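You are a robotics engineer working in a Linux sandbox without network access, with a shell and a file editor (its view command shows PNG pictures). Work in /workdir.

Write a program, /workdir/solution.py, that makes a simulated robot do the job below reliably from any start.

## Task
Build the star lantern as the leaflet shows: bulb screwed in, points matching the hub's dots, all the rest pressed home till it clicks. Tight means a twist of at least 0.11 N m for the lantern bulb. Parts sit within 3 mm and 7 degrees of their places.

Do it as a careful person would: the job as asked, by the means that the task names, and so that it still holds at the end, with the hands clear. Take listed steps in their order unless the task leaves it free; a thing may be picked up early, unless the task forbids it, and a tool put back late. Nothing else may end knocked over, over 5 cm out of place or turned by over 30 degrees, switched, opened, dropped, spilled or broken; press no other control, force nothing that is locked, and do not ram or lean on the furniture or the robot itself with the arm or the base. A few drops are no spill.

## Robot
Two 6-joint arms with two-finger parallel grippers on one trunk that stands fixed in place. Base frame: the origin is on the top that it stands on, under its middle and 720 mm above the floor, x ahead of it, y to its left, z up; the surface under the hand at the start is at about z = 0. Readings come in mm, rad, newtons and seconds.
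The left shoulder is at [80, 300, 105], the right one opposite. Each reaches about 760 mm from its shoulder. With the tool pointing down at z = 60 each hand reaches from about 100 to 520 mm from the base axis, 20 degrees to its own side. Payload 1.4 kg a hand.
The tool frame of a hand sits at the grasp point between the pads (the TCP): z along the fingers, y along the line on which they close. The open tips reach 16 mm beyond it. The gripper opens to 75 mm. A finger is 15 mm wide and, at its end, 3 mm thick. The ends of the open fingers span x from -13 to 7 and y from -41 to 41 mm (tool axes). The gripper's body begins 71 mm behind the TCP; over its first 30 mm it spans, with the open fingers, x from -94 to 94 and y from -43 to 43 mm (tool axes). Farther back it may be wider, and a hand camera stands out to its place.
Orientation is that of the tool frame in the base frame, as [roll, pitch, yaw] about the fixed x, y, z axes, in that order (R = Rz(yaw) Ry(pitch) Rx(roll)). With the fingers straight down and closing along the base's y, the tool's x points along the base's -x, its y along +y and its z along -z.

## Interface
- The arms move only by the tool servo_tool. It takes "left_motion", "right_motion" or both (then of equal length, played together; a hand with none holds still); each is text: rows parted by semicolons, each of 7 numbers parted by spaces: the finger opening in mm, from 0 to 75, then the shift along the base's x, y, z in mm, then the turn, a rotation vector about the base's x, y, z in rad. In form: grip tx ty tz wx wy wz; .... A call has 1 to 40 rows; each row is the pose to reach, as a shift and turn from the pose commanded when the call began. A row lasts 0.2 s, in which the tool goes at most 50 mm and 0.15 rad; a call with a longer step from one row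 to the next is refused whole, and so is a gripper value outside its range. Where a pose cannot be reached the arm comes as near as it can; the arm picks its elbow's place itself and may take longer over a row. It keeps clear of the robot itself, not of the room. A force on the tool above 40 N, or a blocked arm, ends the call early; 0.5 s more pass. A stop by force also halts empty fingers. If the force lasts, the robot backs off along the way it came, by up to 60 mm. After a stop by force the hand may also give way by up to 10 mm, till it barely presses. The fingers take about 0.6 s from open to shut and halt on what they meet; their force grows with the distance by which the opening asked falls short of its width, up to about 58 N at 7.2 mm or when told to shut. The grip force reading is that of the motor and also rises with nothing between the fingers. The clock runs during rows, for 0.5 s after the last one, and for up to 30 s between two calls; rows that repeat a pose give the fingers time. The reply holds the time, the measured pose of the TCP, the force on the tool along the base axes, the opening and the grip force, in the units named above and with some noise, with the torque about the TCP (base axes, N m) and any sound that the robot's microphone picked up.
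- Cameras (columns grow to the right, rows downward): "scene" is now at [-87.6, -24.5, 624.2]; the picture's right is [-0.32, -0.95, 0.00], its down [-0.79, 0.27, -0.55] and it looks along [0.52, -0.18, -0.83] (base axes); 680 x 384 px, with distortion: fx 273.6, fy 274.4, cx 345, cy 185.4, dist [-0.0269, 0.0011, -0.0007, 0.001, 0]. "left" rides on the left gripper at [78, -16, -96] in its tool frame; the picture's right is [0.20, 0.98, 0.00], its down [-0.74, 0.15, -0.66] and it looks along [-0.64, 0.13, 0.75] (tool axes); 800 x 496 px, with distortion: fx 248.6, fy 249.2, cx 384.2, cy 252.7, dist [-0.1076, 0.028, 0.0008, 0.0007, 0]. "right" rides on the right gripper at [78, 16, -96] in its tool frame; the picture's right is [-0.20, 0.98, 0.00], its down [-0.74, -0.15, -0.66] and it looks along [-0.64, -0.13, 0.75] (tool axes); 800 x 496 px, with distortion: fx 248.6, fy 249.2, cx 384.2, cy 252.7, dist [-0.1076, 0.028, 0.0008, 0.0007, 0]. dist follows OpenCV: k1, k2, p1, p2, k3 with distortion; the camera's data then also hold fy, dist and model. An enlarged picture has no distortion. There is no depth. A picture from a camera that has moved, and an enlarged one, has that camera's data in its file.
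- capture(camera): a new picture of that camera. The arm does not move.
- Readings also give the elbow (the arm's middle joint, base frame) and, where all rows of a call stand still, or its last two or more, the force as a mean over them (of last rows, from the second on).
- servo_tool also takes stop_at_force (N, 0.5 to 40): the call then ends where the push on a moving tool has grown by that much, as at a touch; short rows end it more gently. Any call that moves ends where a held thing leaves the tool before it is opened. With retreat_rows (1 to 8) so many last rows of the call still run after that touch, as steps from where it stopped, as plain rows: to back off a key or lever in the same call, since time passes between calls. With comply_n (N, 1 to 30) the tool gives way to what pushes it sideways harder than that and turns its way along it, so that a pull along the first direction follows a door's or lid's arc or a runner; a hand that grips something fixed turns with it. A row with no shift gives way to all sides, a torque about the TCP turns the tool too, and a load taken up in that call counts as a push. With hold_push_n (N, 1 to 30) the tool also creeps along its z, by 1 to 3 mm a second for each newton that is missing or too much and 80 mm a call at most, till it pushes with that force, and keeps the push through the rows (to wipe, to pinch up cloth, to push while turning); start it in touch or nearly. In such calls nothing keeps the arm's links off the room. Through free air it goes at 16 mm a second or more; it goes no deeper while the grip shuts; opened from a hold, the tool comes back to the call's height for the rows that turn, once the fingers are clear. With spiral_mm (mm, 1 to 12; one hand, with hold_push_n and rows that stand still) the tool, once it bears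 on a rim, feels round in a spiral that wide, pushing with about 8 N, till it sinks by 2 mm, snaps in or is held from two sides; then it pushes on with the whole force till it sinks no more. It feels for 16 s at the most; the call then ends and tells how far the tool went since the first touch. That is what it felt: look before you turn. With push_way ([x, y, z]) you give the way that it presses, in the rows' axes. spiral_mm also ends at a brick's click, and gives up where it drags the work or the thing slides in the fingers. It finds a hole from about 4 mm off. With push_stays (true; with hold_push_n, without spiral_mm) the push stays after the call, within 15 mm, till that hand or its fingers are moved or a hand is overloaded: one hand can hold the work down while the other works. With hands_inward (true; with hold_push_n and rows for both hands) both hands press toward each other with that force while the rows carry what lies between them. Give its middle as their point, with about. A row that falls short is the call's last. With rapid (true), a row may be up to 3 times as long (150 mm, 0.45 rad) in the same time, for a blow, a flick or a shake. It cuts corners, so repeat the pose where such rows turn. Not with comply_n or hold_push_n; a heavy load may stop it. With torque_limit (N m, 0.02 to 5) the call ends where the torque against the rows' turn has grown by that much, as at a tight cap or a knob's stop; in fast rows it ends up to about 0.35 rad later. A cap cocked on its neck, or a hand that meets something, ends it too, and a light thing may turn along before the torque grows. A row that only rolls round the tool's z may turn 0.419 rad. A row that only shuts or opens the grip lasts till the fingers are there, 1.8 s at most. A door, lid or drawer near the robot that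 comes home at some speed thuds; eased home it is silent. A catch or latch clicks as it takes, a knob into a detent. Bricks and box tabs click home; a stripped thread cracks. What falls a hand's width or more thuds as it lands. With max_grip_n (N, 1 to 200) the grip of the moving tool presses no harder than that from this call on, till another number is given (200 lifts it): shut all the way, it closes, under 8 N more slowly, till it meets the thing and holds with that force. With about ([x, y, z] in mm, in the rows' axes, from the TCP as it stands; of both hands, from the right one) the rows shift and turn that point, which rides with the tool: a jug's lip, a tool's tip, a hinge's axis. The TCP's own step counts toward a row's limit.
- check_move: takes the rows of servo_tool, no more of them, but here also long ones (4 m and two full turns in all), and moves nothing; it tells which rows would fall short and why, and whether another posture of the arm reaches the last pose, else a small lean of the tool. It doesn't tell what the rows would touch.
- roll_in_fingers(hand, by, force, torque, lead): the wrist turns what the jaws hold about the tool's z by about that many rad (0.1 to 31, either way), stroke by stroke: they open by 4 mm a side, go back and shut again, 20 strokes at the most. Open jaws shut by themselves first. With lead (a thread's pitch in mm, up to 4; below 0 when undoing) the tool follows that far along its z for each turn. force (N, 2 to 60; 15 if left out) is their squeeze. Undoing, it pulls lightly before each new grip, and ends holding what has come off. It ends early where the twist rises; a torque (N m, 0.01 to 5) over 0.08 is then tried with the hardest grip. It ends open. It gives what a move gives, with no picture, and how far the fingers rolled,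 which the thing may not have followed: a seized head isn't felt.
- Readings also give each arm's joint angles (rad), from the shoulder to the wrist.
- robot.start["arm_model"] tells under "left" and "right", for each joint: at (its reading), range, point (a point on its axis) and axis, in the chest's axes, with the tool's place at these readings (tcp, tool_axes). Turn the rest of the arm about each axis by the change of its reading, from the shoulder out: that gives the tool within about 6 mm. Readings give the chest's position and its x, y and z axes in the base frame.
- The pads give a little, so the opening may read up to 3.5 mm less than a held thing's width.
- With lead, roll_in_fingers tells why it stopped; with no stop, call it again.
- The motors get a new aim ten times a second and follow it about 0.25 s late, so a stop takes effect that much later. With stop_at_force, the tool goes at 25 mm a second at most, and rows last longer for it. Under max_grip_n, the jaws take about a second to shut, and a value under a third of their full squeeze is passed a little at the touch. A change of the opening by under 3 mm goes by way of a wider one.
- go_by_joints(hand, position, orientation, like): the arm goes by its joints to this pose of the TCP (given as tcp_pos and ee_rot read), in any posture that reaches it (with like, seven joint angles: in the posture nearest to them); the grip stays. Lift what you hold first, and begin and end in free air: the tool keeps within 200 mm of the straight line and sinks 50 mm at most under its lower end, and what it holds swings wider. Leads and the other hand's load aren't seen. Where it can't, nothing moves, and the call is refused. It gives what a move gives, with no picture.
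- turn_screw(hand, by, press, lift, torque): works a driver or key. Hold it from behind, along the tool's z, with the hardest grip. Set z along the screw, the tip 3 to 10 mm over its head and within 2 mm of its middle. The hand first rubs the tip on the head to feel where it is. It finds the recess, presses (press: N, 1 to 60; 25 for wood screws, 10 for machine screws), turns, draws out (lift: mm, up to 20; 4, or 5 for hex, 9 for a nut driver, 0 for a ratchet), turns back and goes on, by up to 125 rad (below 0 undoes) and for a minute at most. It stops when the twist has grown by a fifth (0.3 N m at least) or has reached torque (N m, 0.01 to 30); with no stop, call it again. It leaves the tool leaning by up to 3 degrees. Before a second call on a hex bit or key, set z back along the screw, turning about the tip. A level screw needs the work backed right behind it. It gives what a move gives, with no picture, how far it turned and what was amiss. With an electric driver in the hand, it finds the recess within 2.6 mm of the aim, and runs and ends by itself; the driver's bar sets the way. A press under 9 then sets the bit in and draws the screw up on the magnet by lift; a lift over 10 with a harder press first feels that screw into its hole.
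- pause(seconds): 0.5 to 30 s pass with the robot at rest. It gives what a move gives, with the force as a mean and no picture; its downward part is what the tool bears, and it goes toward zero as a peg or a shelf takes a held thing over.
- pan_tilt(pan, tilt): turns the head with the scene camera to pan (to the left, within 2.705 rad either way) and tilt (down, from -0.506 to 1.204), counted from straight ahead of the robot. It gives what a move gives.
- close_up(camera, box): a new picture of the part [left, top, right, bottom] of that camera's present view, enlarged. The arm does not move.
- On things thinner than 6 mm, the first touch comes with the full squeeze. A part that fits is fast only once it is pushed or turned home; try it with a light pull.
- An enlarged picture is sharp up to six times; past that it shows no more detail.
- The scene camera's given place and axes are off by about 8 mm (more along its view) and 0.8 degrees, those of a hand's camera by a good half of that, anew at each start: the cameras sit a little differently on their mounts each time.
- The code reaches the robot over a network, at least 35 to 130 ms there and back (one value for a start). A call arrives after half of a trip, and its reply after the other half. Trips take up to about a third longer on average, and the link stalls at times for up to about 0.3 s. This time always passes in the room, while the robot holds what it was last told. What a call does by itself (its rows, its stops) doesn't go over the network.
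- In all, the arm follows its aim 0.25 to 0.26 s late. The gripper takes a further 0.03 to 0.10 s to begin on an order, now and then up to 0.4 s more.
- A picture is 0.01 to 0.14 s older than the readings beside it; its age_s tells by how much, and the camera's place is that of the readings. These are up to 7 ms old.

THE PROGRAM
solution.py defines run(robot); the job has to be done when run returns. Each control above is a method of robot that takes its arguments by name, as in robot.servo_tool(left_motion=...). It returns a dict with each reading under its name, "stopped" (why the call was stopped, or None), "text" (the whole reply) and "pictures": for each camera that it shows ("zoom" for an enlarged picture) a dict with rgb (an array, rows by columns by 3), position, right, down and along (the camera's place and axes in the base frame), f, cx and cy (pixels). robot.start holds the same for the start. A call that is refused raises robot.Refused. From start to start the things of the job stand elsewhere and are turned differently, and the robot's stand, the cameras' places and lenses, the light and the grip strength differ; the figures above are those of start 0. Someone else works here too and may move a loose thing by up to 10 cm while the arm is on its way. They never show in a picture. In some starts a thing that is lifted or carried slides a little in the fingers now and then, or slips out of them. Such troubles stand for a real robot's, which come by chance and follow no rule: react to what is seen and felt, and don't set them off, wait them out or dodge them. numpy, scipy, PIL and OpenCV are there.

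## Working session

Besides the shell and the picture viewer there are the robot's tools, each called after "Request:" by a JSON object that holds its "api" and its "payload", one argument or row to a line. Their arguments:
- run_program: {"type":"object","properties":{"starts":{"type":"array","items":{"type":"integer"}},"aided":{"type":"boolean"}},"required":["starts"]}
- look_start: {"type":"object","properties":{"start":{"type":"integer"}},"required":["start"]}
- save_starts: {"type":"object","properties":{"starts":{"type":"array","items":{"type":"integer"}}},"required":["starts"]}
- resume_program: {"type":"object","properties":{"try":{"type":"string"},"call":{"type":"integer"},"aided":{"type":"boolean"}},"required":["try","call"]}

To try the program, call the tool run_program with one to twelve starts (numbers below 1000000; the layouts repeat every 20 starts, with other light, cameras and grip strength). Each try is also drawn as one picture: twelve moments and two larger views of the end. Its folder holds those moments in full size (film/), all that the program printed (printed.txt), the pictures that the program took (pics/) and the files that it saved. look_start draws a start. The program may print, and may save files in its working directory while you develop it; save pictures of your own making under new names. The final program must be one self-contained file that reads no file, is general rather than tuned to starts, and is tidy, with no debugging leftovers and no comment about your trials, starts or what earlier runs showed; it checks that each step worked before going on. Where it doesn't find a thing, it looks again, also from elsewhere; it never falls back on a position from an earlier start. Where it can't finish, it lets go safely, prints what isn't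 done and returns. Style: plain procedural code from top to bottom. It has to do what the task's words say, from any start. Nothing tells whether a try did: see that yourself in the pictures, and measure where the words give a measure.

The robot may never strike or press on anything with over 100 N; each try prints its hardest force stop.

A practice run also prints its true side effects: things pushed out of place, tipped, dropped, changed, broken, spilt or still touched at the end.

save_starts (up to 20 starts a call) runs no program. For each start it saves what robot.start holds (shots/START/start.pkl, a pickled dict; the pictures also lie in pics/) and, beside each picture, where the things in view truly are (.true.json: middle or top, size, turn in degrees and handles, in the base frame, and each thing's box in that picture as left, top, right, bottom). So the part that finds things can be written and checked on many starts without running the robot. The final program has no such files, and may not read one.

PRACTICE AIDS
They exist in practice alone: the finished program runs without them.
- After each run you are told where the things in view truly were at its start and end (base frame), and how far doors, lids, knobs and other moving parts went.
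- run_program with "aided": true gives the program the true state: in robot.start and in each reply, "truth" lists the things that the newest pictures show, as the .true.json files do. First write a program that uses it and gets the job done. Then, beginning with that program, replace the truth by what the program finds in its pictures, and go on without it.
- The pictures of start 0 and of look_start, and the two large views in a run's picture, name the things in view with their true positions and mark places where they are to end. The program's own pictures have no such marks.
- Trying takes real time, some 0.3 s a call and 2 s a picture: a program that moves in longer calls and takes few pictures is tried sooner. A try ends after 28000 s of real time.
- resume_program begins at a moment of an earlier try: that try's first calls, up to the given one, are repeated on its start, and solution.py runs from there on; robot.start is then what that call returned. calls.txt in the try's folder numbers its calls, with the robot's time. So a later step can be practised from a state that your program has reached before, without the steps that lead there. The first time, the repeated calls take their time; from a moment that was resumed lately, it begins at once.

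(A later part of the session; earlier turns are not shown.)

```bash
cd /workdir/dev; ls; wc -l *.py; cat g2_mount.py
```

```text
T_hanging loop.pkl
T_lantern bulb.pkl
T_lantern dome.pkl
T_locking ring.pkl
T_red star point.pkl
T_short battery.pkl
T_tassel.pkl
T_yellow star point.pkl
_t.py
a_geo.py
ana_fric.py
b_kit.py
build.py
c_vis.py
d_arm.py
dbg.py
e1.py
e2.py
e3.py
e4.py
e5.py
e6.py
e7.py
e8.py
e_find.py
edit.py
err2.pkl
f_plan.py
fit_arm.py
fit_fing.py
fit_hub.py
fit_parts.py
g2_mount.py
g_skills.py
h_main.py
hooks.py
hubfit.pkl
lv.py
m.py
mont.py
old1
old2
ov.py
r
rep.sh
seg.sh
sf.py
shapes.py
t1.py
t_err.py
t_err2.py
t_find.py
t_fing.py
t_maps.py
t_move.py
t_ortho.py
t_plan.py
t_seat.py
t_shape.py
t_tas.py
truth.py
x1.py
x2.py
x3.py
x4.py
xl.py
xlib.py
   133 _t.py
   144 a_geo.py
    34 ana_fric.py
   144 b_kit.py
    14 build.py
   187 c_vis.py
   304 d_arm.py
    59 dbg.py
    21 e1.py
    44 e2.py
    28 e3.py
    22 e4.py
    17 e5.py
    49 e6.py
    13 e7.py
    24 e8.py
   230 e_find.py
     4 edit.py
   304 f_plan.py
    20 fit_arm.py
    23 fit_fing.py
     9 fit_hub.py
    19 fit_parts.py
   346 g2_mount.py
   360 g_skills.py
   121 h_main.py
    88 hooks.py
    14 lv.py
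    11 m.py
    10 mont.py
    16 ov.py
    25 sf.py
    56 shapes.py
    14 t1.py
    36 t_err.py
    49 t_err2.py
    22 t_find.py
    23 t_fing.py
    10 t_maps.py
    16 t_move.py
    27 t_ortho.py
    35 t_plan.py
    15 t_seat.py
    32 t_shape.py
    18 t_tas.py
     7 truth.py
     6 x1.py
    28 x2.py
    42 x3.py
   111 x4.py
    40 xl.py
    60 xlib.py
  3484 total
from g_skills import *
# ---------------------------------------------------------------- mounting a part
# While a hand works at the star, job["star"] is the star's pose as that hand's camera last saw it.

# For each kind: how far above its seat it first meets the star, the radius of its joint (below 0 where the part has the
# hole), the tilt with which it is felt in, and the bearings along which it may slide.
ANY_WAY = (0, 135, 270, 45, 180, 315, 90, 225)
JOINT = {"bulb": (7.8, 5, 10, ANY_WAY), "battery": (9.7, 6, 12, ANY_WAY), "ring": (7.3, -32, 4, ANY_WAY),
         "dome": (17, -36, 4, ANY_WAY), "tassel": (5.5, -3.6, 12, (45, -45)), "loop": (5.5, -3.6, 12, (45, -135, -45, 135)),
         **{kind: (7.5, -3, 11, (0,)) for kind in ("red point", "yellow point", "green point")}}
CHARMS = ("tassel", "loop")


def joint_of(kind):
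    """The point of a part that has to meet its seat."""
    return np.array([-9.4, 0, 5.3] if "point" in kind else [0, 0, 0], float)


def carrier(job, seat):
    """The point on whose tip a seat lies."""
    return min((part for part in job["parts"] if part["state"] == "mounted" and "point" in part["kind"]),
               key=lambda part: norm(apply(part["seat"], [64, 0, 16]) - seat[:3, 3]))


def true_seat(job, part):
    """The part's seat in the base frame. Those on the points' tips move with the points' play."""
    if part["kind"] in CHARMS:
        point = carrier(job, part["seat"])
        return job["star"] @ point["pose"] @ inv(point["seat"]) @ part["seat"]
    return job["star"] @ part["seat"]


def off_seat(job, part):
    """How far a part is from its seat: the shift of its joint, and the turn in degrees."""
    kind, pose, base = part["kind"], pose_of(job, part), true_seat(job, part)
    turn = turn_between(base[:3, 2], pose[:3, 2]) if kind in ROUND else turn_of(pose @ inv(base))
    return apply(pose, joint_of(kind)) - apply(base, joint_of(kind)), np.degrees(turn)


def sight_star(job, view, about, covers):
    """Finds the star near where it was seen before, and tells whether it did."""
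    mesh, star = star_mesh(job), job["star"]
    pose, quality, _ = refit(view, mesh, star, (3, 3, 2), 0.6, covers, (24, 12, 6, 4), about=about, prior=job["anchor"])
    for a in np.arange(6) * math.pi / 3 if quality < 0.4 else ():
        guess = shift(7 * math.cos(a), 7 * math.sin(a)) @ star
        other, better, _ = refit(view, mesh, guess, (4, 4, 2), (0.6, 0.6, 2), covers, (24, 12, 6, 4), about=about, prior=job["anchor"])
        pose, quality = (other, better) if better > quality + 0.05 else (pose, quality)
    dbg_note("star", "%.2f" % quality, (apply(pose, about) - apply(job["anchor"], about)).round(1), np.degrees(turn_of(pose @ inv(job["anchor"]))).round(1))
    job["star"] = pose if quality > 0.25 else star
    return quality > 0.25


def sight_seat(job, part, span=28):
    """Sees the held part and the star in one picture, and tells whether both are there."""
    if not still_held(job, part):
        return False
    kind, hand = part["kind"], part["hand"]
    about = apply(part["seat"], joint_of(kind))
    shown = [apply(pose_of(job, part), MESH[kind]["points"]), apply(job["star"], about) + [[x, y, 0] for x in (-span, span) for y in (-span, span)]]
    if kind in CHARMS:
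        point = carrier(job, part["seat"])
        shown.append(apply(job["star"] @ point["pose"], MESH[point["kind"]]["points"]))
    view = look(job, hand, np.vstack(shown), 5)
    sight_held(job, view, part, [(star_mesh(job), job["star"])])
    covers = robot_cover(job, view) + [(MESH[kind], pose_of(job, part))]
    if not sight_star(job, view, about, covers):
        return False
    if kind in CHARMS:
        pose, quality, _ = refit(view, MESH[point["kind"]], job["star"] @ point["pose"], (0.4, 0.4, 0.2), (0.2, 0.2, 2), covers,
                                 (24, 12, 6, 4), about=joint_of(point["kind"]), prior=job["star"] @ point["seat"])
        dbg_note("carrier", "%.2f" % quality, np.degrees(turn_of(inv(point["seat"]) @ inv(job["star"]) @ pose)).round(1))
        point["pose"] = inv(job["star"]) @ pose if quality > 0.3 else point["pose"]
    return True


def tilted(part, base, way, along, height, tilt):
    """The part's pose over its entry, shifted along a way and tilted about the edge that is to catch."""
    entry, radius = JOINT[part["kind"]][:2]
    pivot = apply(base, joint_of(part["kind"])) + radius * way
    turn = np.cross(UP, way) * math.radians(tilt) * np.sign(radius)
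    return shift(*(way * along + UP * (entry + height))) @ turned(base, turn, pivot)


def ways_in(job, part):
    """The ways along which the part can be felt in, each with its tilt; the best first."""
    hand, kind, base = part["hand"], part["kind"], true_seat(job, part)
    _, radius, full, bearings = JOINT[kind]
    heights = height_map(job, hand)
    points = gripper_points(hand, round(part["width"]), round(part["width"]), 1)
    if radius > 0:
        points = np.vstack([points, apply(part["pose"], MESH[kind]["points"][MESH[kind]["points"][:, 2] > 15] * [1.3, 1.3, 1])])
    for share in (1, 0.6, 0.3, 0):
        ways = []
        for bearing in bearings:
            way = (base @ spin("z", bearing))[:3, 0]
            poses = [tilted(part, base, way, 0, height, share * full) @ inv(part["pose"]) for height in (-2, 9)]
            room = min(joint_room(true_joints(hand, T, job["cal"])) for T in poses)
            if room > 0.03 and (share == 0 or clearance(heights, apply(hub_pose(job["cal"]) @ inv(job["star"]) @ poses[0], points)) > 0):
                ways.append((room < 0.15, way, share * full))
        if ways:
            return [(way, tilt) for _, way, tilt in sorted(ways, key=lambda way: way[0])]
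    return []


def work_at(job, part, steps):
    """Takes the held part through steps of its own pose, the force on its joint and the rows for it. Then looks."""
    bear_on(job, part["hand"], [(pose @ inv(part["pose"]), force, rows) for pose, force, rows in steps],
            apply(part["pose"], joint_of(part["kind"])))
    return sight_seat(job, part)


def feel_in(job, part, way, tilt, aside):
    """Lowers the tilted part beside its entry, slides it along till the edges meet, rights it and lets it sink. A point
    slides up to the hub's wall and is swept along it. aside shifts all this across the way."""
    kind, hand = part["kind"], part["hand"]
    radius = JOINT[kind][1]
    dip = abs(radius) * math.sin(math.radians(tilt))
    start = 3.0 if "point" in kind else -1.8 if abs(radius) < 5 else -2.5
    across = np.cross(UP, way)

    def pose(along, height, share=1.0, side=0.0):
        return shift(*across * (aside + side)) @ tilted(part, true_seat(job, part), way, along, height, share * tilt)

    move_to(job, hand, pose(start, 9) @ inv(part["pose"]), tries=0)
    if not sight_seat(job, part):
        return False
    move_to(job, hand, pose(start, 3) @ inv(part["pose"]), tolerance=1.0, mm=5.0)
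    if not work_at(job, part, [(pose(start, -dip - 1), -0.5 * UP, 3), (pose(start, -dip - 1.5), -UP, 2)]):
        return False
    dbg_state_of(job, part, "touch", way, tilt)
    if "point" in kind:
        steps = [(pose(-2, -1), -1.5 * way - 0.5 * UP, 6)]
        steps += [(pose(-1, -2.5, 1, 2 * s), s * across - 0.6 * way - 1.2 * UP, 4) for s in (0.7, -0.9, 1.2, -1.0, 0.3)]
        return work_at(job, part, steps + [(pose(0, -3, 0.5), -1.5 * UP, 3), (pose(0, -4, 0), -2 * UP, 3), (pose(0, -5, 0), -2 * UP, 2)])
    return work_at(job, part, [(pose(0, -2 * dip - 0.5), 1.5 * way - UP, 6), (pose(0, -2 * dip - 0.5, 0.5), 1.5 * way - UP, 4),
                               (pose(0, -3, 0), way - UP, 4), (pose(0, -4, 0), -2 * UP, 4)])


def wiggle(job, part):
    """Rubs the part round and round on its entry, so that one that has only just caught goes in."""
    base = true_seat(job, part)
    sides = [np.array([math.cos(a), math.sin(a), 0]) * min(1.0, 0.5 + a / 12) for a in np.arange(16) * math.pi / 4]
    low = JOINT[part["kind"]][0] - 4
    return work_at(job, part, [(shift(*side + low * UP) @ base, 1.4 * side - 2 * UP, 1) for side in sides] +
                   [(shift(z=low) @ base, -2.5 * UP, 3)])


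def has_sunk(job, part):
    off, _ = off_seat(job, part)
    return off[2] < JOINT[part["kind"]][0] - 2.5 and norm(off[:2]) < 3.5


def stays_put(job, part):
    """Whether the part is over its seat and stays there when it is pushed to either side."""
    pose, places = pose_of(job, part), []
    if norm(off_seat(job, part)[0][:2]) > 4.5:
        return False
    for side in (1, -1):
        push = side * unit(tool(job, part["hand"])[:3, 1] * [1, 1, 0])
        if not work_at(job, part, [(shift(*3 * push) @ pose, 1.5 * push - 0.8 * UP, 4)]):
            return False
        places.append(off_seat(job, part)[0][:2])
    dbg_note("socket", places[0].round(1), places[1].round(1))
    return norm(places[0] - places[1]) < 2 and norm(places[0] + places[1]) < 9 and work_at(job, part, [(pose, -UP, 3)])


def press(job, part, forces, clicks):
    """Presses the part down, harder and harder, till it clicks."""
    T, point = true_seat(job, part) @ inv(part["pose"]), apply(part["pose"], joint_of(part["kind"]))
    for force in forces:
        if job["clicks"] == clicks and norm(off_seat(job, part)[0][:2]) < 4.5:
            bear_on(job, part["hand"], [(T, -force * UP, 3), (T, -force * UP, 1)], point)
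            dbg_state_of(job, part, "press %d clicks %d" % (force, job["clicks"] - clicks))
    if job["clicks"] > clicks:
        bear_on(job, part["hand"], [(T, -5 * UP, 3)], point)
    return job["clicks"] > clicks


def fingertips(part):
    """How high on a held part the fingers end."""
    return apply(inv(part["pose"]), [[-5, 0, 16], [7, 0, 16]])[:, 2].min()


def grip_higher(job, part, squeeze=SQUEEZE):
    """Shifts the fingers up on a part that stands on its seat, so that their tips don't bear on what is under it."""
    hand = part["hand"]
    relax(job, hand)
    pose = pose_of(job, part)
    height = np.clip(5.5 - fingertips(part), 1.5, 4) if part["kind"] in CHARMS else 2.5
    set_grip(job, hand, part["width"] + 5)
    move_to(job, hand, shift(z=height) @ tool(job, hand), tolerance=1.0, mm=5.0)
    set_grip(job, hand, 0, max_grip_n=squeeze)
    part["pose"] = inv(tool(job, hand)) @ pose
    dbg_note("higher", round(height, 1), gap(job, hand))
    return still_held(job, part)


def press_home(job, part, clicks):
    if "point" in part["kind"]:
        press(job, part, (4,), clicks)
        return True
    if part["kind"] in CHARMS:
        return press(job, part, (3, 8), clicks) or (grip_higher(job, part) and press(job, part, (4, 9, 15), clicks))
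    return press(job, part, (3, 7, 12, 17), clicks)


def comes_off(job, part):
    """Lifts the held part a little, and tells whether the star stays behind. If it doesn't, it is put down again."""
    hand, star = part["hand"], job["star"]
    about = apply(part["seat"], joint_of(part["kind"]))
    relax(job, hand)
    before = pose_of(job, part)
    rise(job, hand, 9)
    lift = (pose_of(job, part) - before)[:3, 3]
    view = look(job, hand, apply(star, about), 55)
    covers = robot_cover(job, view) + [(MESH[part["kind"]], pose_of(job, part))]
    fits = [refit(view, star_mesh(job), shift(*lift * share) @ star, 3, (tilt, tilt, 1), covers, (24, 12, 6, 4), about=about)
            for share, tilt in ((0, 0.6), (0.5, 4), (1, 4))]
    pose, quality, _ = max(fits, key=lambda fit: fit[1] + 0.03 * (fit is fits[0]))
    dbg_note("LIFT", lift.round(1), [round(fit[1], 2) for fit in fits], (apply(pose, about) - apply(star, about)).round(1))
    if quality > 0.25 and (apply(pose, about) - apply(star, about))[2] < 3.5:
        return True
    bear_on(job, hand, [(before @ inv(part["pose"]), -UP, 6)], UP)
    wiggle(job, part)
    return False


def press_jammed(job, part, clicks):
    """Presses home a part that sticks in its seat, with a new and harder grip."""
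    if part["kind"] == "bulb" or "point" in part["kind"]:
        return True
    return any(grip_higher(job, part, 50) and check_hold(job, part, first=True) and sight_seat(job, part) and
               press(job, part, (5, 10, 17, 26), clicks) for _ in range(2) if held_part(job, part["hand"]))


def sits_right(job, hand, part):
    """Looks at a part that has been let go on its seat."""
    kind, base = part["kind"], true_seat(job, part)
    view = look(job, hand, apply(base, MIDDLE[kind]), RADIUS[kind] + 35)
    covers = robot_cover(job, view) if view else []
    if not view or not sight_star(job, view, apply(part["seat"], joint_of(kind)), covers + [(MESH[kind], base)]):
        return False
    base = true_seat(job, part)
    fits = [refit(view, EDGES[kind], guess, (1.5, 1.5, 1.5), 3, covers + [(star_mesh(job), job["star"])], (20, 10, 5), about=joint_of(kind))
            for guess in (base, shift(z=JOINT[kind][0]) @ base)]
    part["pose"], quality, _ = max(fits, key=lambda fit: fit[1])
    off, turn = off_seat(job, part)
    dbg_note("RESULT", kind, "%.2f %.2f" % (fits[0][1], fits[1][1]), off.round(1), turn.round(1))
    return quality > 0.25 and norm(off) < 4 and norm(turn) < 5


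def bulb_grip(job, yaw, height=41.0):
    return job["star"] @ shift(z=height) @ spin("z", yaw) @ DOWN @ shift(-1)


def bulb_yaws(job, hand):
    """The yaws at which a hand can grip the bulb in its socket."""
    x, y, _ = job["star"][:3, 3] - shoulder(hand)
    yaws = math.degrees(math.atan2(y, x)) - yaw_of(job["star"]) + np.arange(-95, 96, 5)
    return [yaw for yaw in yaws if joint_room(true_joints(hand, bulb_grip(job, yaw), job["cal"])) > 0.08]


def screw_in(job):
    """Turns the bulb, which stands in its socket, clockwise stroke by stroke, bearing down so that the hub stays between
    its pins. The strokes' grip is so light that it slips once the bulb is home; then a firm grip tightens it till the
    twist is 0.3 N m above that of a free stroke."""
    def yaw_now():
        return np.mean(yaws) + wrap(yaw_of(inv(job["star"]) @ tool(job, hand) @ inv(DOWN)) - np.mean(yaws))

    def twist():
        return job["reading"][hand + "_moment"][2]

    job["star"] = job["anchor"] = hub_pose(job["cal"])
    hand = max(HANDS, key=lambda arm: len(bulb_yaws(job, arm)) - norm(job["star"][:3, 3] - shoulder(arm)) / 100)
    yaws = bulb_yaws(job, hand)
    if len(yaws) < 8 or not call_on(job, hand):
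        return False
    if not travel(job, hand, true_joints(hand, raised(job, hand, bulb_grip(job, yaws[-1]), 40), job["cal"]), 34):
        return False
    view = look(job, hand, job["star"][:3, 3], 70)
    sight_star(job, view, np.zeros(3), robot_cover(job, view))
    turned_by, twists, tight = 0.0, [0.13], False
    while turned_by < 1900 and move_to(job, hand, bulb_grip(job, yaws[-1])):
        low = (inv(job["star"]) @ tool(job, hand))[2, 3] - 5.5
        if turned_by > 1050 or twists[-1] > min(twists) + 0.08:
            set_grip(job, hand, 0, max_grip_n=200)
            for k, yaw in enumerate(yaw_now() - 2.5 * np.arange(1, 19)):
                bear_on(job, hand, [(bulb_grip(job, yaw, low), -0.5 * UP, 2), (bulb_grip(job, yaw, low), -0.5 * UP, 1)], UP)
                tight = twist() > min(twists) + 0.3
                dbg_note("twist", tight, round(yaws[-1] - yaw_now(), 1), job["reading"][hand + "_moment"], tbulb())
                if tight or k > 5 and twist() < min(twists) + 0.06:
                    break
            relax(job, hand)
            if tight:
                break
            set_grip(job, hand, 26)
        set_grip(job, hand, 0, max_grip_n=12)
        if abs(gap(job, hand) - 17.5) > 2.5:
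            break
        first = yaw_now()
        stroke = np.linspace(first, yaws[0], 1 + math.ceil((first - yaws[0]) / 6.2))[1:]
        bear_on(job, hand, [(bulb_grip(job, yaw, low), -0.5 * UP, 1) for yaw in stroke], UP)
        turned_by += max(30.0, first - yaw_now())
        twists.append(float(np.clip(twist(), 0.05, 0.3)))
        dbg_note("turned", round(turned_by), gap(job, hand), job["reading"][hand + "_moment"], tbulb())
        relax(job, hand)
        set_grip(job, hand, 34)
        glide(job, hand, [true_joints(hand, bulb_grip(job, yaw), job["cal"]) for yaw in yaws if yaw > yaw_now()] or [joints(job, hand)])
    set_grip(job, hand, 34)
    rise(job, hand, 45)
    return tight


def mount(job, part, put, seat):
    """Brings the held part to its seat and makes it fast there. If that fails it may still be in the hand."""
    hand, kind, clicks = part["hand"], part["kind"], job["clicks"]
    part["seat"], job["star"], job["anchor"] = seat, hub_pose(job["cal"]), hub_pose(job["cal"])
    ready = carry(job, part, job["star"] @ seat @ inv(part["pose"]), JOINT[kind][0] + 30) and sight_seat(job, part, 60)
    ways = ways_in(job, part) if ready else []
    job["anchor"] = job["star"]
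    dbg_checkpoint(job, "hover " + kind)
    asides = (0, 0, 1.5, -1.5, 0, 3, -3) if len(ways) < 3 else (0, 0, 0, 0, 2, -2)
    lowest = fingertips(part) - 3.5
    for attempt, ((way, tilt), aside) in enumerate(zip(ways * 7, asides)):
        seen = feel_in(job, part, way, tilt, aside)
        dbg_state_of(job, part, "felt in")
        if seen and job["clicks"] == clicks and not has_sunk(job, part) and norm(off_seat(job, part)[0][:2]) < 4:
            seen = wiggle(job, part)
            dbg_state_of(job, part, "wiggled")
        if kind == "bulb":
            done = seen and stays_put(job, part)
        else:
            done = (job["clicks"] > clicks or seen and (has_sunk(job, part) or stays_put(job, part))) and press_home(job, part, clicks)
        stuck = held_part(job, hand) and not done and not comes_off(job, part)
        done = done or stuck and press_jammed(job, part, clicks)
        if not held_part(job, hand):
            break
        if done or stuck:
            let_go(job, part, put["opening"])
            return sits_right(job, hand, part) or done and "point" not in kind
        rise(job, hand, 3 + 30 * (attempt % 2))
        if not seen or fingertips(part) < lowest or attempt % 2 and not check_hold(job, part, first=True):
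            break
    job["failures"].append((hand, put["goal"]))
    rise(job, hand, 30)
    return False
```

```bash
cd /workdir/dev; cat h_main.py; cat g_skills.py
```

```text
from g2_mount import *
# ---------------------------------------------------------------- the job

def loose_parts(job, kind=None):
    return [part for part in job["parts"] if part["state"] == "loose" and kind in (None, part["kind"])]


def distance(part, other):
    """The gap between two loose parts."""
    a, b = [apply(one["pose"], MESH[one["kind"]]["points"]) for one in (part, other)]
    return math.inf if part is other else np.linalg.norm(a[:, None] - b, axis=2).min()


def look_closer(job, part):
    """Has the nearer hand look at a part for which there seems to be no way."""
    place = middle_of(part["kind"], part["pose"])
    hand = min(HANDS, key=lambda arm: norm(place - shoulder(arm)))
    part["looks"] = part.get("looks", 0) + 1
    if call_on(job, hand) and travel(job, hand, viewpoint(job, hand, place, 35 * (-1) ** part["looks"], 10, 30)):
        sight_loose(job, hand, part)


def next_move(job, kind, seat):
    """The plan for what has to be moved next: a part that is in the way, else one of the kind for the seat, else a
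    neighbour that keeps the fingers from it."""
    own = loose_parts(job, kind)
    hindering = [part for part in loose_parts(job) if in_the_way(job, part, kind, seat)]
    if len(hindering) == 1 and hindering[0]["kind"] == kind:
        own, hindering = hindering, []
    for part in hindering:
        way = plan(job, part, dict(STEPS)[part["kind"]], aside=True)
        if way:
            return way
    way = min(filter(None, (plan(job, part, seat) for part in own)), key=lambda way: way["cost"], default=None)
    if way or not all(part.get("looks") for part in own):
        return way
    apart = [(min(distance(part, other) for part in own), other) for other in loose_parts(job) if other["kind"] != kind or len(own) > 1]
    neighbours = [other for mm, other in sorted(apart, key=lambda pair: pair[0]) if mm < 40]
    return next(filter(None, (plan(job, other, dict(STEPS)[other["kind"]], aside=True) for other in neighbours)), None)


def fit_step(job, kind, seat):
    """Does one step of the leaflet."""
    for _ in range(20):
        if not loose_parts(job, kind) and not search(job, [kind]) and not loose_parts(job, kind):
            return False
        way = next_move(job, kind, seat)
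        if way is None:
            dbg_note("NO PLAN", kind, [(middle_of(kind, part["pose"]).round(), part["pose"][2, :3].round(2)) for part in loose_parts(job, kind)])
            if min(part.get("looks", 0) for part in loose_parts(job, kind)) > 1:
                return False
            for part in loose_parts(job, kind):
                look_closer(job, part)
            continue
        part, pick, put = way["part"], way["pick"], way["put"]
        dbg_note("PLAN", part["kind"], pick["hand"], pick["key"], pick["lean"], "%.1f" % way["cost"], way["mounts"], put["part"][:3, 3].round(), put["part"][2, :3].round(1))
        if not take(job, part, pick):
            continue
        symmetry = put["hold"] @ inv(pick["hold"])
        if not way["mounts"]:
            put_down(job, part, put, put["part"] @ symmetry)
        elif mount(job, part, put, seat @ symmetry):
            part.update(state="mounted", pose=seat, seat=seat)
            return kind != "bulb" or any(screw_in(job) for _ in range(3))
        if held_part(job, pick["hand"]):
            put_back(job, part)
    return False


def begin(robot):
    start = robot.start
    job = dict(robot=robot, reading=start, clicks=0, cal=np.zeros(41), doubts=first_doubts(), hub_found=False, parts=[],
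               failures=[], mirages=[], scene_pose=given_pose(start["pictures"]["scene"]))
    for hand in HANDS:
        job[hand] = dict(grip=min(75.0, gap(job, hand)), lead=np.zeros(6), seen=False,
                         mount=inv(read_pose(start, hand)) @ given_pose(start["pictures"][hand]))
    return job


def prepare(job):
    if not find_hub(job):
        return "the hub was not found"
    look_round(job, KEY_COLOUR, ((-120, -200), (-120, 230), (-100, -480)))
    parking = {hand: choose_parking(job, hand) for hand in HANDS}
    for hand in HANDS:
        travel(job, hand, parking[hand])
    for hand in HANDS:
        job[hand]["parking"] = parking[hand]
    for hand in HANDS:
        before = hub_pose(job["cal"])
        if not calibrate(job, hand):
            return "the %s hand's camera did not find the hub" % hand
        for part in job["parts"]:
            part["pose"] = hub_pose(job["cal"]) @ inv(before) @ part["pose"]
    search(job, KEY_COLOUR)
    return None


def build(job):
    """Does the leaflet's steps in their order, and tells what is not done."""
    trouble = prepare(job)
    if trouble:
        return trouble
    for number, (kind, seat) in enumerate(STEPS):
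        if not fit_step(job, kind, seat):
            return "still to be fitted: " + ", ".join(kind for kind, _ in STEPS[number:])
    return None


def run(robot):
    job = begin(robot)
    try:
        trouble = build(job)
    except robot.Refused as refusal:
        trouble = "the robot refused a call (%s)" % refusal
    for hand in HANDS:
        if held_part(job, hand):
            put_back(job, held_part(job, hand))
        if "parking" in job[hand]:
            park(job, hand)
    print("Not done: " + trouble if trouble else "The lantern is built.")
from f_plan import *
# ---------------------------------------------------------------- going places

def held_part(job, hand):
    return next((part for part in job["parts"] if part["state"] == "held" and part["hand"] == hand), None)


def miss(job, hand, T):
    """How far the fingertips are from where T wants them, a turn counting as it would at 40 mm."""
    now = tool(job, hand)
    return norm(apply(now, [0, 0, 12]) - apply(T, [0, 0, 12])) + 40 * norm(turn_of(T @ inv(now)))


def move_to(job, hand, T, grip=None, tolerance=2.0, tries=1, mm=25.0):
    """Goes straight to T, and makes up for what is missing so many times."""
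    path = line_to(job, hand, T)
    if path is None or not glide(job, hand, path, grip, mm):
        return False
    for _ in range(tries):
        if not tolerance < miss(job, hand, T) < 12 or not glide(job, hand, path[-1:]):
            break
    dbg_note("moved, off by", (tool(job, hand)[:3, 3] - T[:3, 3]).round(1), np.degrees(turn_of(tool(job, hand) @ inv(T))).round(1))
    return miss(job, hand, T) < 8


def rise(job, hand, height, grip=None):
    path = line_to(job, hand, raised(job, hand, tool(job, hand), height))
    return path is not None and glide(job, hand, path, grip, 20.0)


def way_out(T):
    """Upward, as far as that lies along the pads of a tool at T."""
    return unit(UP - T[2, 1] * T[:3, 1])


def draw_back(job, hand, height=45):
    """Takes the open fingers off a part."""
    T = tool(job, hand)
    path = line_to(job, hand, shift(*14 * way_out(T)) @ T) if abs(T[2, 1]) > 0.15 else None
    if path is not None:
        glide(job, hand, path, mm=10.0, ease=False)
    rise(job, hand, height - (tool(job, hand) - T)[2, 3])


def travel(job, hand, goal, grip=None):
    """Takes the hand, with what it holds, by a free way to the goal (joint angles)."""
    part = held_part(job, hand)
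    load = apply(part["pose"], MESH[part["kind"]]["points"]) if part else np.zeros((0, 3))
    path = None if goal is None or joint_room(goal) < 0 else route(job, hand, goal, height_map(job, hand), load)
    if path is None or not glide(job, hand, path, grip):
        dbg_note("no way", hand, goal, path is None)
        return False
    if np.abs(joints(job, hand) - goal).max() > 0.025:
        dbg_note("late", (joints(job, hand) - goal).round(3))
        glide(job, hand, [goal])
    return np.abs(joints(job, hand) - goal).max() < 0.06


def park(job, hand):
    goal = job[hand]["parking"]
    return np.abs(joints(job, hand) - goal).max() < 0.08 or travel(job, hand, goal)


def call_on(job, hand):
    """Gets the other hand out of this one's way."""
    return park(job, HANDS[hand == "left"])


# ---------------------------------------------------------------- calibrating and searching

def star_mesh(job):
    return join(HUB, *(moved(MESH[part["kind"]], part["pose"]) for part in job["parts"] if part["state"] == "mounted"))


def find_hub(job):
    for place in ((330, -130), (330, 130), (330, -330), (330, 330), (200, 0), (480, 0)):
        for pose in find_in(job, scene_view(job, (*place, 0), 640), "hub"):
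            view = look(job, "scene", pose[:3, 3], 80)
            fits = [fit_resting(job, view, "hub", pose @ spin("z", 72 * k), ()) for k in range(5)]
            pose, _, known = max(fits, key=lambda fit: fit[1])
            job["cal"][HUB_PLACE] = *pose[:2, 3], math.radians(yaw_of(pose))
            job["hub_found"] = True
            pose, _, known = refit(view, HUB, pose, 15, 1)
            learn_from_hub(job, view, inv(view["pose"]) @ pose, known)
            return True
    return False


def sight_fingers(job, hand):
    """Learns how the hand's camera sits, from where it sees the fingers."""
    mesh, half = finger_mesh(gap(job, hand)), gap(job, hand) / 2
    view = look(job, hand, apply(tool(job, hand), [[x, y, z] for x, z in ((0, 16), (7, -30)) for y in (-half, half)]), 18)
    to_camera = inv(view["pose"]) @ tool(job, hand)
    guesses = [frame(np.array(offset)) @ to_camera for offset in [(0, 0, 0)] + [(x, y, 0) for x in (-4, 4) for y in (-4, 4)]]
    stiff = spread(8, 0.8)
    seen, quality, known = max((fit_pose(view, mesh, T, stiff, (30, 16, 8, 4), prior=to_camera) for T in guesses), key=lambda fit: fit[1])
    dbg_fit(view, mesh, seen, (), quality)
    if quality > 0.3:
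        learn(job, view, lambda cal: inv(camera_pose(view, cal)) @ true_tool(hand, view["joints"], cal), seen, known, False)
    dbg_note("fingers", hand, "%.2f" % quality, job["cal"][SEAT[hand]][:3].round(1), np.degrees(job["cal"][SEAT[hand]][3:]).round(2))
    return quality > 0.3


def sight_hub(job, hand):
    """Learns the arm's errors from where its camera sees the hub."""
    H = hub_pose(job["cal"])
    view = look(job, hand, H[:3, 3], 95)
    covers = robot_cover(job, view) if view else []
    for _, pose in match(view, "hub", [H], 50, covers, level=False) if view else ():
        pose, quality, known = refit(view, HUB, pose, 10, 4, covers, (24, 14, 7, 4))
        dbg_note("hub", hand, "%.2f" % quality, (pose[:3, 3] - H[:3, 3]).round(1), np.degrees(turn_of(pose @ inv(H))).round(1))
        if quality > 0.45:
            learn_from_hub(job, view, inv(view["pose"]) @ pose, known)
            return True
    return False


def viewpoint(job, hand, place, bearing, lean, back):
    """Joint angles from which the hand's camera sees a place from behind the fingers. bearing counts from the way in
    which the place lies from the shoulder; the hand stays back by so much, or by more if it can't reach."""
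    heights = height_map(job, hand)
    way = place[:2] - shoulder(hand)[:2]
    heading = math.degrees(math.atan2(way[1], way[0]))
    for short in range(0, 300, 20):
        T = (shift(place[0], place[1], 115) @ spin("z", heading) @ shift(-short) @ spin("y", -lean) @ spin("z", bearing) @
             shift(-back) @ DOWN)
        q = true_joints(hand, T, job["cal"])
        points = apply(T, gripper_points(hand, 75, 75, 25))
        if joint_room(q) > 0.08 and clearance(heights, points) > 15 and off_upper_arm(hand, q, points) > 40:
            return q
    return None


def calibrate(job, hand):
    call_on(job, hand)
    sights = 0
    for k, (bearing, lean, back) in enumerate(((0, 20, 40), (60, 10, 20), (-60, 10, 20), (0, 0, 150), (-25, 30, 0), (25, 5, 80))):
        if sights < 4 and travel(job, hand, viewpoint(job, hand, hub_pose(job["cal"])[:3, 3], bearing, lean, back), 70):
            if k < 2 or not job[hand]["seen"]:
                job[hand]["seen"] |= sight_fingers(job, hand)
            sights += sight_hub(job, hand)
    return sights >= 2 and job[hand]["seen"]


def all_found(job, kinds):
    return not any(missing(job, kind) > 0 for kind in kinds)


def look_round(job, kinds, places):
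    for x, y in places:
        if not all_found(job, kinds):
            take_stock(job, scene_view(job, apply(hub_pose(job["cal"]), [x, y, 0]), 620))


def search(job, kinds):
    """Looks over the table, with the head and then with the hands, till no part of these kinds is missing."""
    H = hub_pose(job["cal"])
    for hand in HANDS:
        park(job, hand)
    look_round(job, kinds, ((90, -170), (90, 230), (-170, -170), (-170, 230), (0, -430), (0, 470), (-250, -450), (280, 330)))
    for back, bearing in ((130, 0), (40, 45), (40, -45)):
        for x, y in ((0, -350), (-100, -500), (120, -480), (-280, -480), (-200, -250), (110, -170), (0, 400), (-200, 350), (200, 300), (-200, 0)):
            place = apply(H, [x, y, 0])
            hand = min(HANDS, key=lambda arm: norm(place - shoulder(arm)))
            if not all_found(job, kinds) and call_on(job, hand) and travel(job, hand, viewpoint(job, hand, place, bearing, 10, back)):
                take_stock(job, look(job, hand, place, 170))
    return all_found(job, kinds)


# ---------------------------------------------------------------- taking a part and putting it down

SQUEEZE = 30


def forget(job, part):
    job["parts"] = [other for other in job["parts"] if other is not part]
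    return False


def sight_loose(job, hand, part):
    """Finds a loose part anew with a hand's camera. One that is not near its place any more is forgotten."""
    kind, old = part["kind"], part["pose"]
    place = middle_of(kind, old)
    view = look(job, hand, place, RADIUS[kind] + 22)
    sure, pose = recognise(job, view, kind, place, 20, part) if view else (0, None)
    if sure < 0.43:
        view = look(job, hand, place, RADIUS[kind] + 130)
        pose = next(find_in(job, view, kind, part), None) if view else None
    if pose is None:
        job["mirages"].append((kind, place))
        return forget(job, part)
    part["pose"] = unspun(kind, old, pose)
    for other in doubles(job, kind, middle_of(kind, pose), part):
        if other["state"] == "loose":
            forget(job, other)
    return True


def take(job, part, grasp):
    """Grips a loose part and lifts it. Gives False if it isn't in the hand; what was seen of it is then noted."""
    hand, kind = grasp["hand"], part["kind"]
    above = raised(job, hand, shift(*(way_out(grasp["goal"]) - UP) * 20) @ grasp["goal"], 55)
    if not (call_on(job, hand) and travel(job, hand, true_joints(hand, above, job["cal"]), grasp["opening"])):
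        job["failures"].append((hand, grasp["goal"]))
        return False
    if not sight_loose(job, hand, part):
        return False
    (cost,), (goal,) = reach_costs(job, hand, np.array([settled(job, part) @ grasp["tool"]]), np.array([grasp["width"]]))
    more, opening = room_cost(job, hand, goal, grasp, height_map(job, hand, part)) if cost < math.inf else (0, None)
    change = norm(turn_of(goal @ inv(grasp["goal"])))
    dbg_note("seen from above", kind, (goal - grasp["goal"])[:3, 3].round(1), np.degrees(turn_of(goal @ inv(grasp["goal"]))).round(1), cost, more)
    if cost + more > grasp["cost"] + 5 or change > 0.35 or norm((goal - grasp["goal"])[:3, 3]) > 25:
        job["failures"].append((hand, grasp["goal"]))
        return False
    hold = inv(settled(job, part)) @ goal
    out = way_out(goal)
    top = ((apply(settled(job, part), MESH[kind]["points"]) - apply(goal, [0, 0, 16])) @ out).max()
    for k, height in enumerate((np.clip(top + 4, 12, 24), 0, 0, 0)):
        if not move_to(job, hand, shift(*height * out) @ part["pose"] @ hold, opening, tries=2):
            break
        view = look(job, hand, middle_of(kind, part["pose"]), RADIUS[kind] + 8)
        fits = [fit_resting(job, view, kind, shift(*step * view["pose"][:3, 1]) @ part["pose"], robot_cover(job, view), (20, 10, 5), 3.0)
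                for step in (0, -2.5, 2.5) if view]
        pose, quality, _ = max(fits, key=lambda fit: fit[1] + 0.03 * (fit is fits[0]), default=(None, 0, 0))
        if quality < (0.5 if kind == "battery" else 0.3):
            break
        part["pose"] = unspun(kind, part["pose"], pose)
        off = apply(inv(tool(job, hand)) @ shift(*height * out) @ part["pose"] @ hold, grasp["centre"]) - grasp["centre"]
        dbg_note("approach", round(height), "quality %.2f" % quality, "off", off.round(1))
        if height == 0 and (np.abs(off) < np.array([1.8, 2.4, 1.1]) + 0.6 * k).all():
            return grip(job, hand, part, grasp)
    job["failures"].append((hand, grasp["goal"]))
    draw_back(job, hand)
    return False


def grip(job, hand, part, grasp):
    kind, origin = part["kind"], tool(job, hand)
    seen = inv(origin) @ part["pose"]
    opening = job[hand]["grip"]
    set_grip(job, hand, 0, max_grip_n=SQUEEZE)
    dbg_note("gripped", kind, gap(job, hand), job["reading"][hand + "_grasp_force"])
    if not -3.5 < gap(job, hand) - grasp["width"] < 1.8:
        set_grip(job, hand, opening)
        job["failures"].append((hand, grasp["goal"]))
        draw_back(job, hand)
        return False
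    centre = apply(grasp["hold"], grasp["centre"])
    at = apply(seen, centre)
    if grasp["axis"] is None:
        turn = turn_between(seen[:3, :3] @ grasp["hold"][:3, 1], [0, 1, 0])
    else:
        axis = seen[:3, :3] @ grasp["axis"]
        turn = turn_between(axis, axis * [1, 0, 1])
    part.update(state="held", hand=hand, pose=shift(y=-at[1]) @ turned(seen, turn, at), centre=centre, width=gap(job, hand),
                origin=origin, opening=opening)
    rise(job, hand, 45)
    return check_hold(job, part, first=True)


def still_held(job, part):
    """Whether the fingers still have the part; if not, they open and it is forgotten."""
    if gap(job, part["hand"]) > part["width"] - 3.5:
        return True
    dbg_note("LOST", part["kind"], gap(job, part["hand"]))
    set_grip(job, part["hand"], part["opening"])
    return forget(job, part)


def centred(view, T, part, pose, share):
    """A held part's pose, moved along the line of sight by a share of the way to where it is midway between the pads."""
    at = apply(pose, part["centre"])
    ray = unit(at - view["pose"][:3, 3])
    way = np.clip(-apply(inv(T), at)[1] / (ray @ T[:3, 1]), -7, 7)
    return shift(*ray * way * share * (0.3 if part["kind"] == "tassel" else 1)) @ pose


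def sight_held(job, view, part, covers=(), first=False):
    """Finds how the part sits in the fingers. After the first time it is taken to stay so, unless it has plainly slid
    down between the pads or swung about them."""
    kind, T = part["kind"], tool(job, part["hand"])
    mesh = EDGES[kind]
    pose = old = T @ part["pose"]
    at = apply(old, part["centre"])
    covers = robot_cover(job, view) + list(covers)
    ray = unit(at - view["pose"][:3, 3])
    if first:
        for share in (0.8, 0.5):
            pose, quality, _ = refit(view, mesh, pose, (1.5, 0.6, 1.2), (1.2, 4, 1.2), covers, (20, 10, 5), T, part["centre"], old)
            pose = centred(view, T, part, pose, share)
    else:
        quality = refit(view, mesh, old, 0.15, 0.2, covers, (4,), T, part["centre"])[1]
    if first or quality < 0.8 * part["quality"]:
        axes = turned(T, turn_between(T[:3, 2], -way_out(T)), at)
        guesses = [turned(old, T[:3, 1] * a, at) for a in np.radians([0, -8, 8, -16, 16, -28, 28])]
        kept, least = pose, quality + (0.03 if first else 0.1)
        nudged = [shift(*step * view["pose"][:3, 1]) @ turned(old, T[:3, 1] * a, at) for step, a in ((0, 0), (-2, 0), (2, 0), (1.5, 0.1), (-1.5, -0.1))]
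        for guess in nudged + [guess for _, guess in match(view, kind, guesses, 15, covers, level=False)[:4]]:
            prior = shift(*(at - apply(guess, part["centre"]))) @ guess
            slid, better, _ = refit(view, mesh, guess, (1, 0.5, 4), (1.2, 6, 1.2), covers, (24, 12, 6, 4), axes, part["centre"], prior)
            plain = np.linalg.norm(np.cross(apply(slid, mesh["points"]) - apply(kept, mesh["points"]), ray), axis=1).max() > 1.3
            if plain and better > least:
                pose, quality, least = centred(view, T, part, slid, 0.6), better, better
    change = inv(T) @ pose @ inv(part["pose"])
    dbg_note("held", kind, "%.2f" % quality, (apply(change, apply(inv(T), at)) - apply(inv(T), at)).round(1), np.degrees(turn_of(change)).round(1))
    part.update(pose=inv(T) @ unspun(kind, old, pose), quality=quality if first else part["quality"])


def check_hold(job, part, first=False):
    if not still_held(job, part):
        return False
    sight_held(job, look(job, part["hand"], apply(pose_of(job, part), MESH[part["kind"]]["points"]), 10), part, first=first)
    return True


def carry(job, part, T, height):
    """Takes the held part to where the tool is so high above T."""
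    hand = part["hand"]
    arrived = travel(job, hand, true_joints(hand, raised(job, hand, T, height), job["cal"]))
    if not arrived and still_held(job, part):
        arrived = travel(job, hand, true_joints(hand, raised(job, hand, T, height), job["cal"]))
    return still_held(job, part) and arrived


def relax(job, hand):
    """Stops pushing."""
    bear_on(job, hand, [(tool(job, hand), 0 * UP, 3)], UP)


def let_go(job, part, opening):
    hand = part["hand"]
    relax(job, hand)
    part.update(state="loose", pose=pose_of(job, part))
    set_grip(job, hand, opening)
    draw_back(job, hand)


def set_down(job, part, T, opening):
    """Lowers the held part from above the tool's pose T till it bears on the ground, and lets go."""
    hand = part["hand"]
    move_to(job, hand, shift(z=5) @ T)
    bear_on(job, hand, [(T, 0 * UP, 3), (shift(z=-2) @ T, -1.2 * UP, 5)], apply(part["pose"], part["centre"]))
    let_go(job, part, opening)
    sight_loose(job, hand, part)


def put_down(job, part, put, goal):
    """Sets the held part down so that it rests at the goal."""
    if carry(job, part, goal @ inv(part["pose"]), 40) and check_hold(job, part):
        T = goal @ inv(part["pose"])
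        set_down(job, part, T if joint_room(true_joints(part["hand"], T, job["cal"])) > 0.02 else put["goal"], put["opening"])


def put_back(job, part):
    """Sets the held part down where it was taken; failing that, right under the hand."""
    if carry(job, part, part["origin"], 40):
        set_down(job, part, part["origin"], part["opening"])
    elif any(other is part for other in job["parts"]):
        points = apply(pose_of(job, part), MESH[part["kind"]]["points"])
        set_down(job, part, shift(z=-max(0.0, clearance(height_map(job, part["hand"]), points))) @ tool(job, part["hand"]), part["opening"])
```

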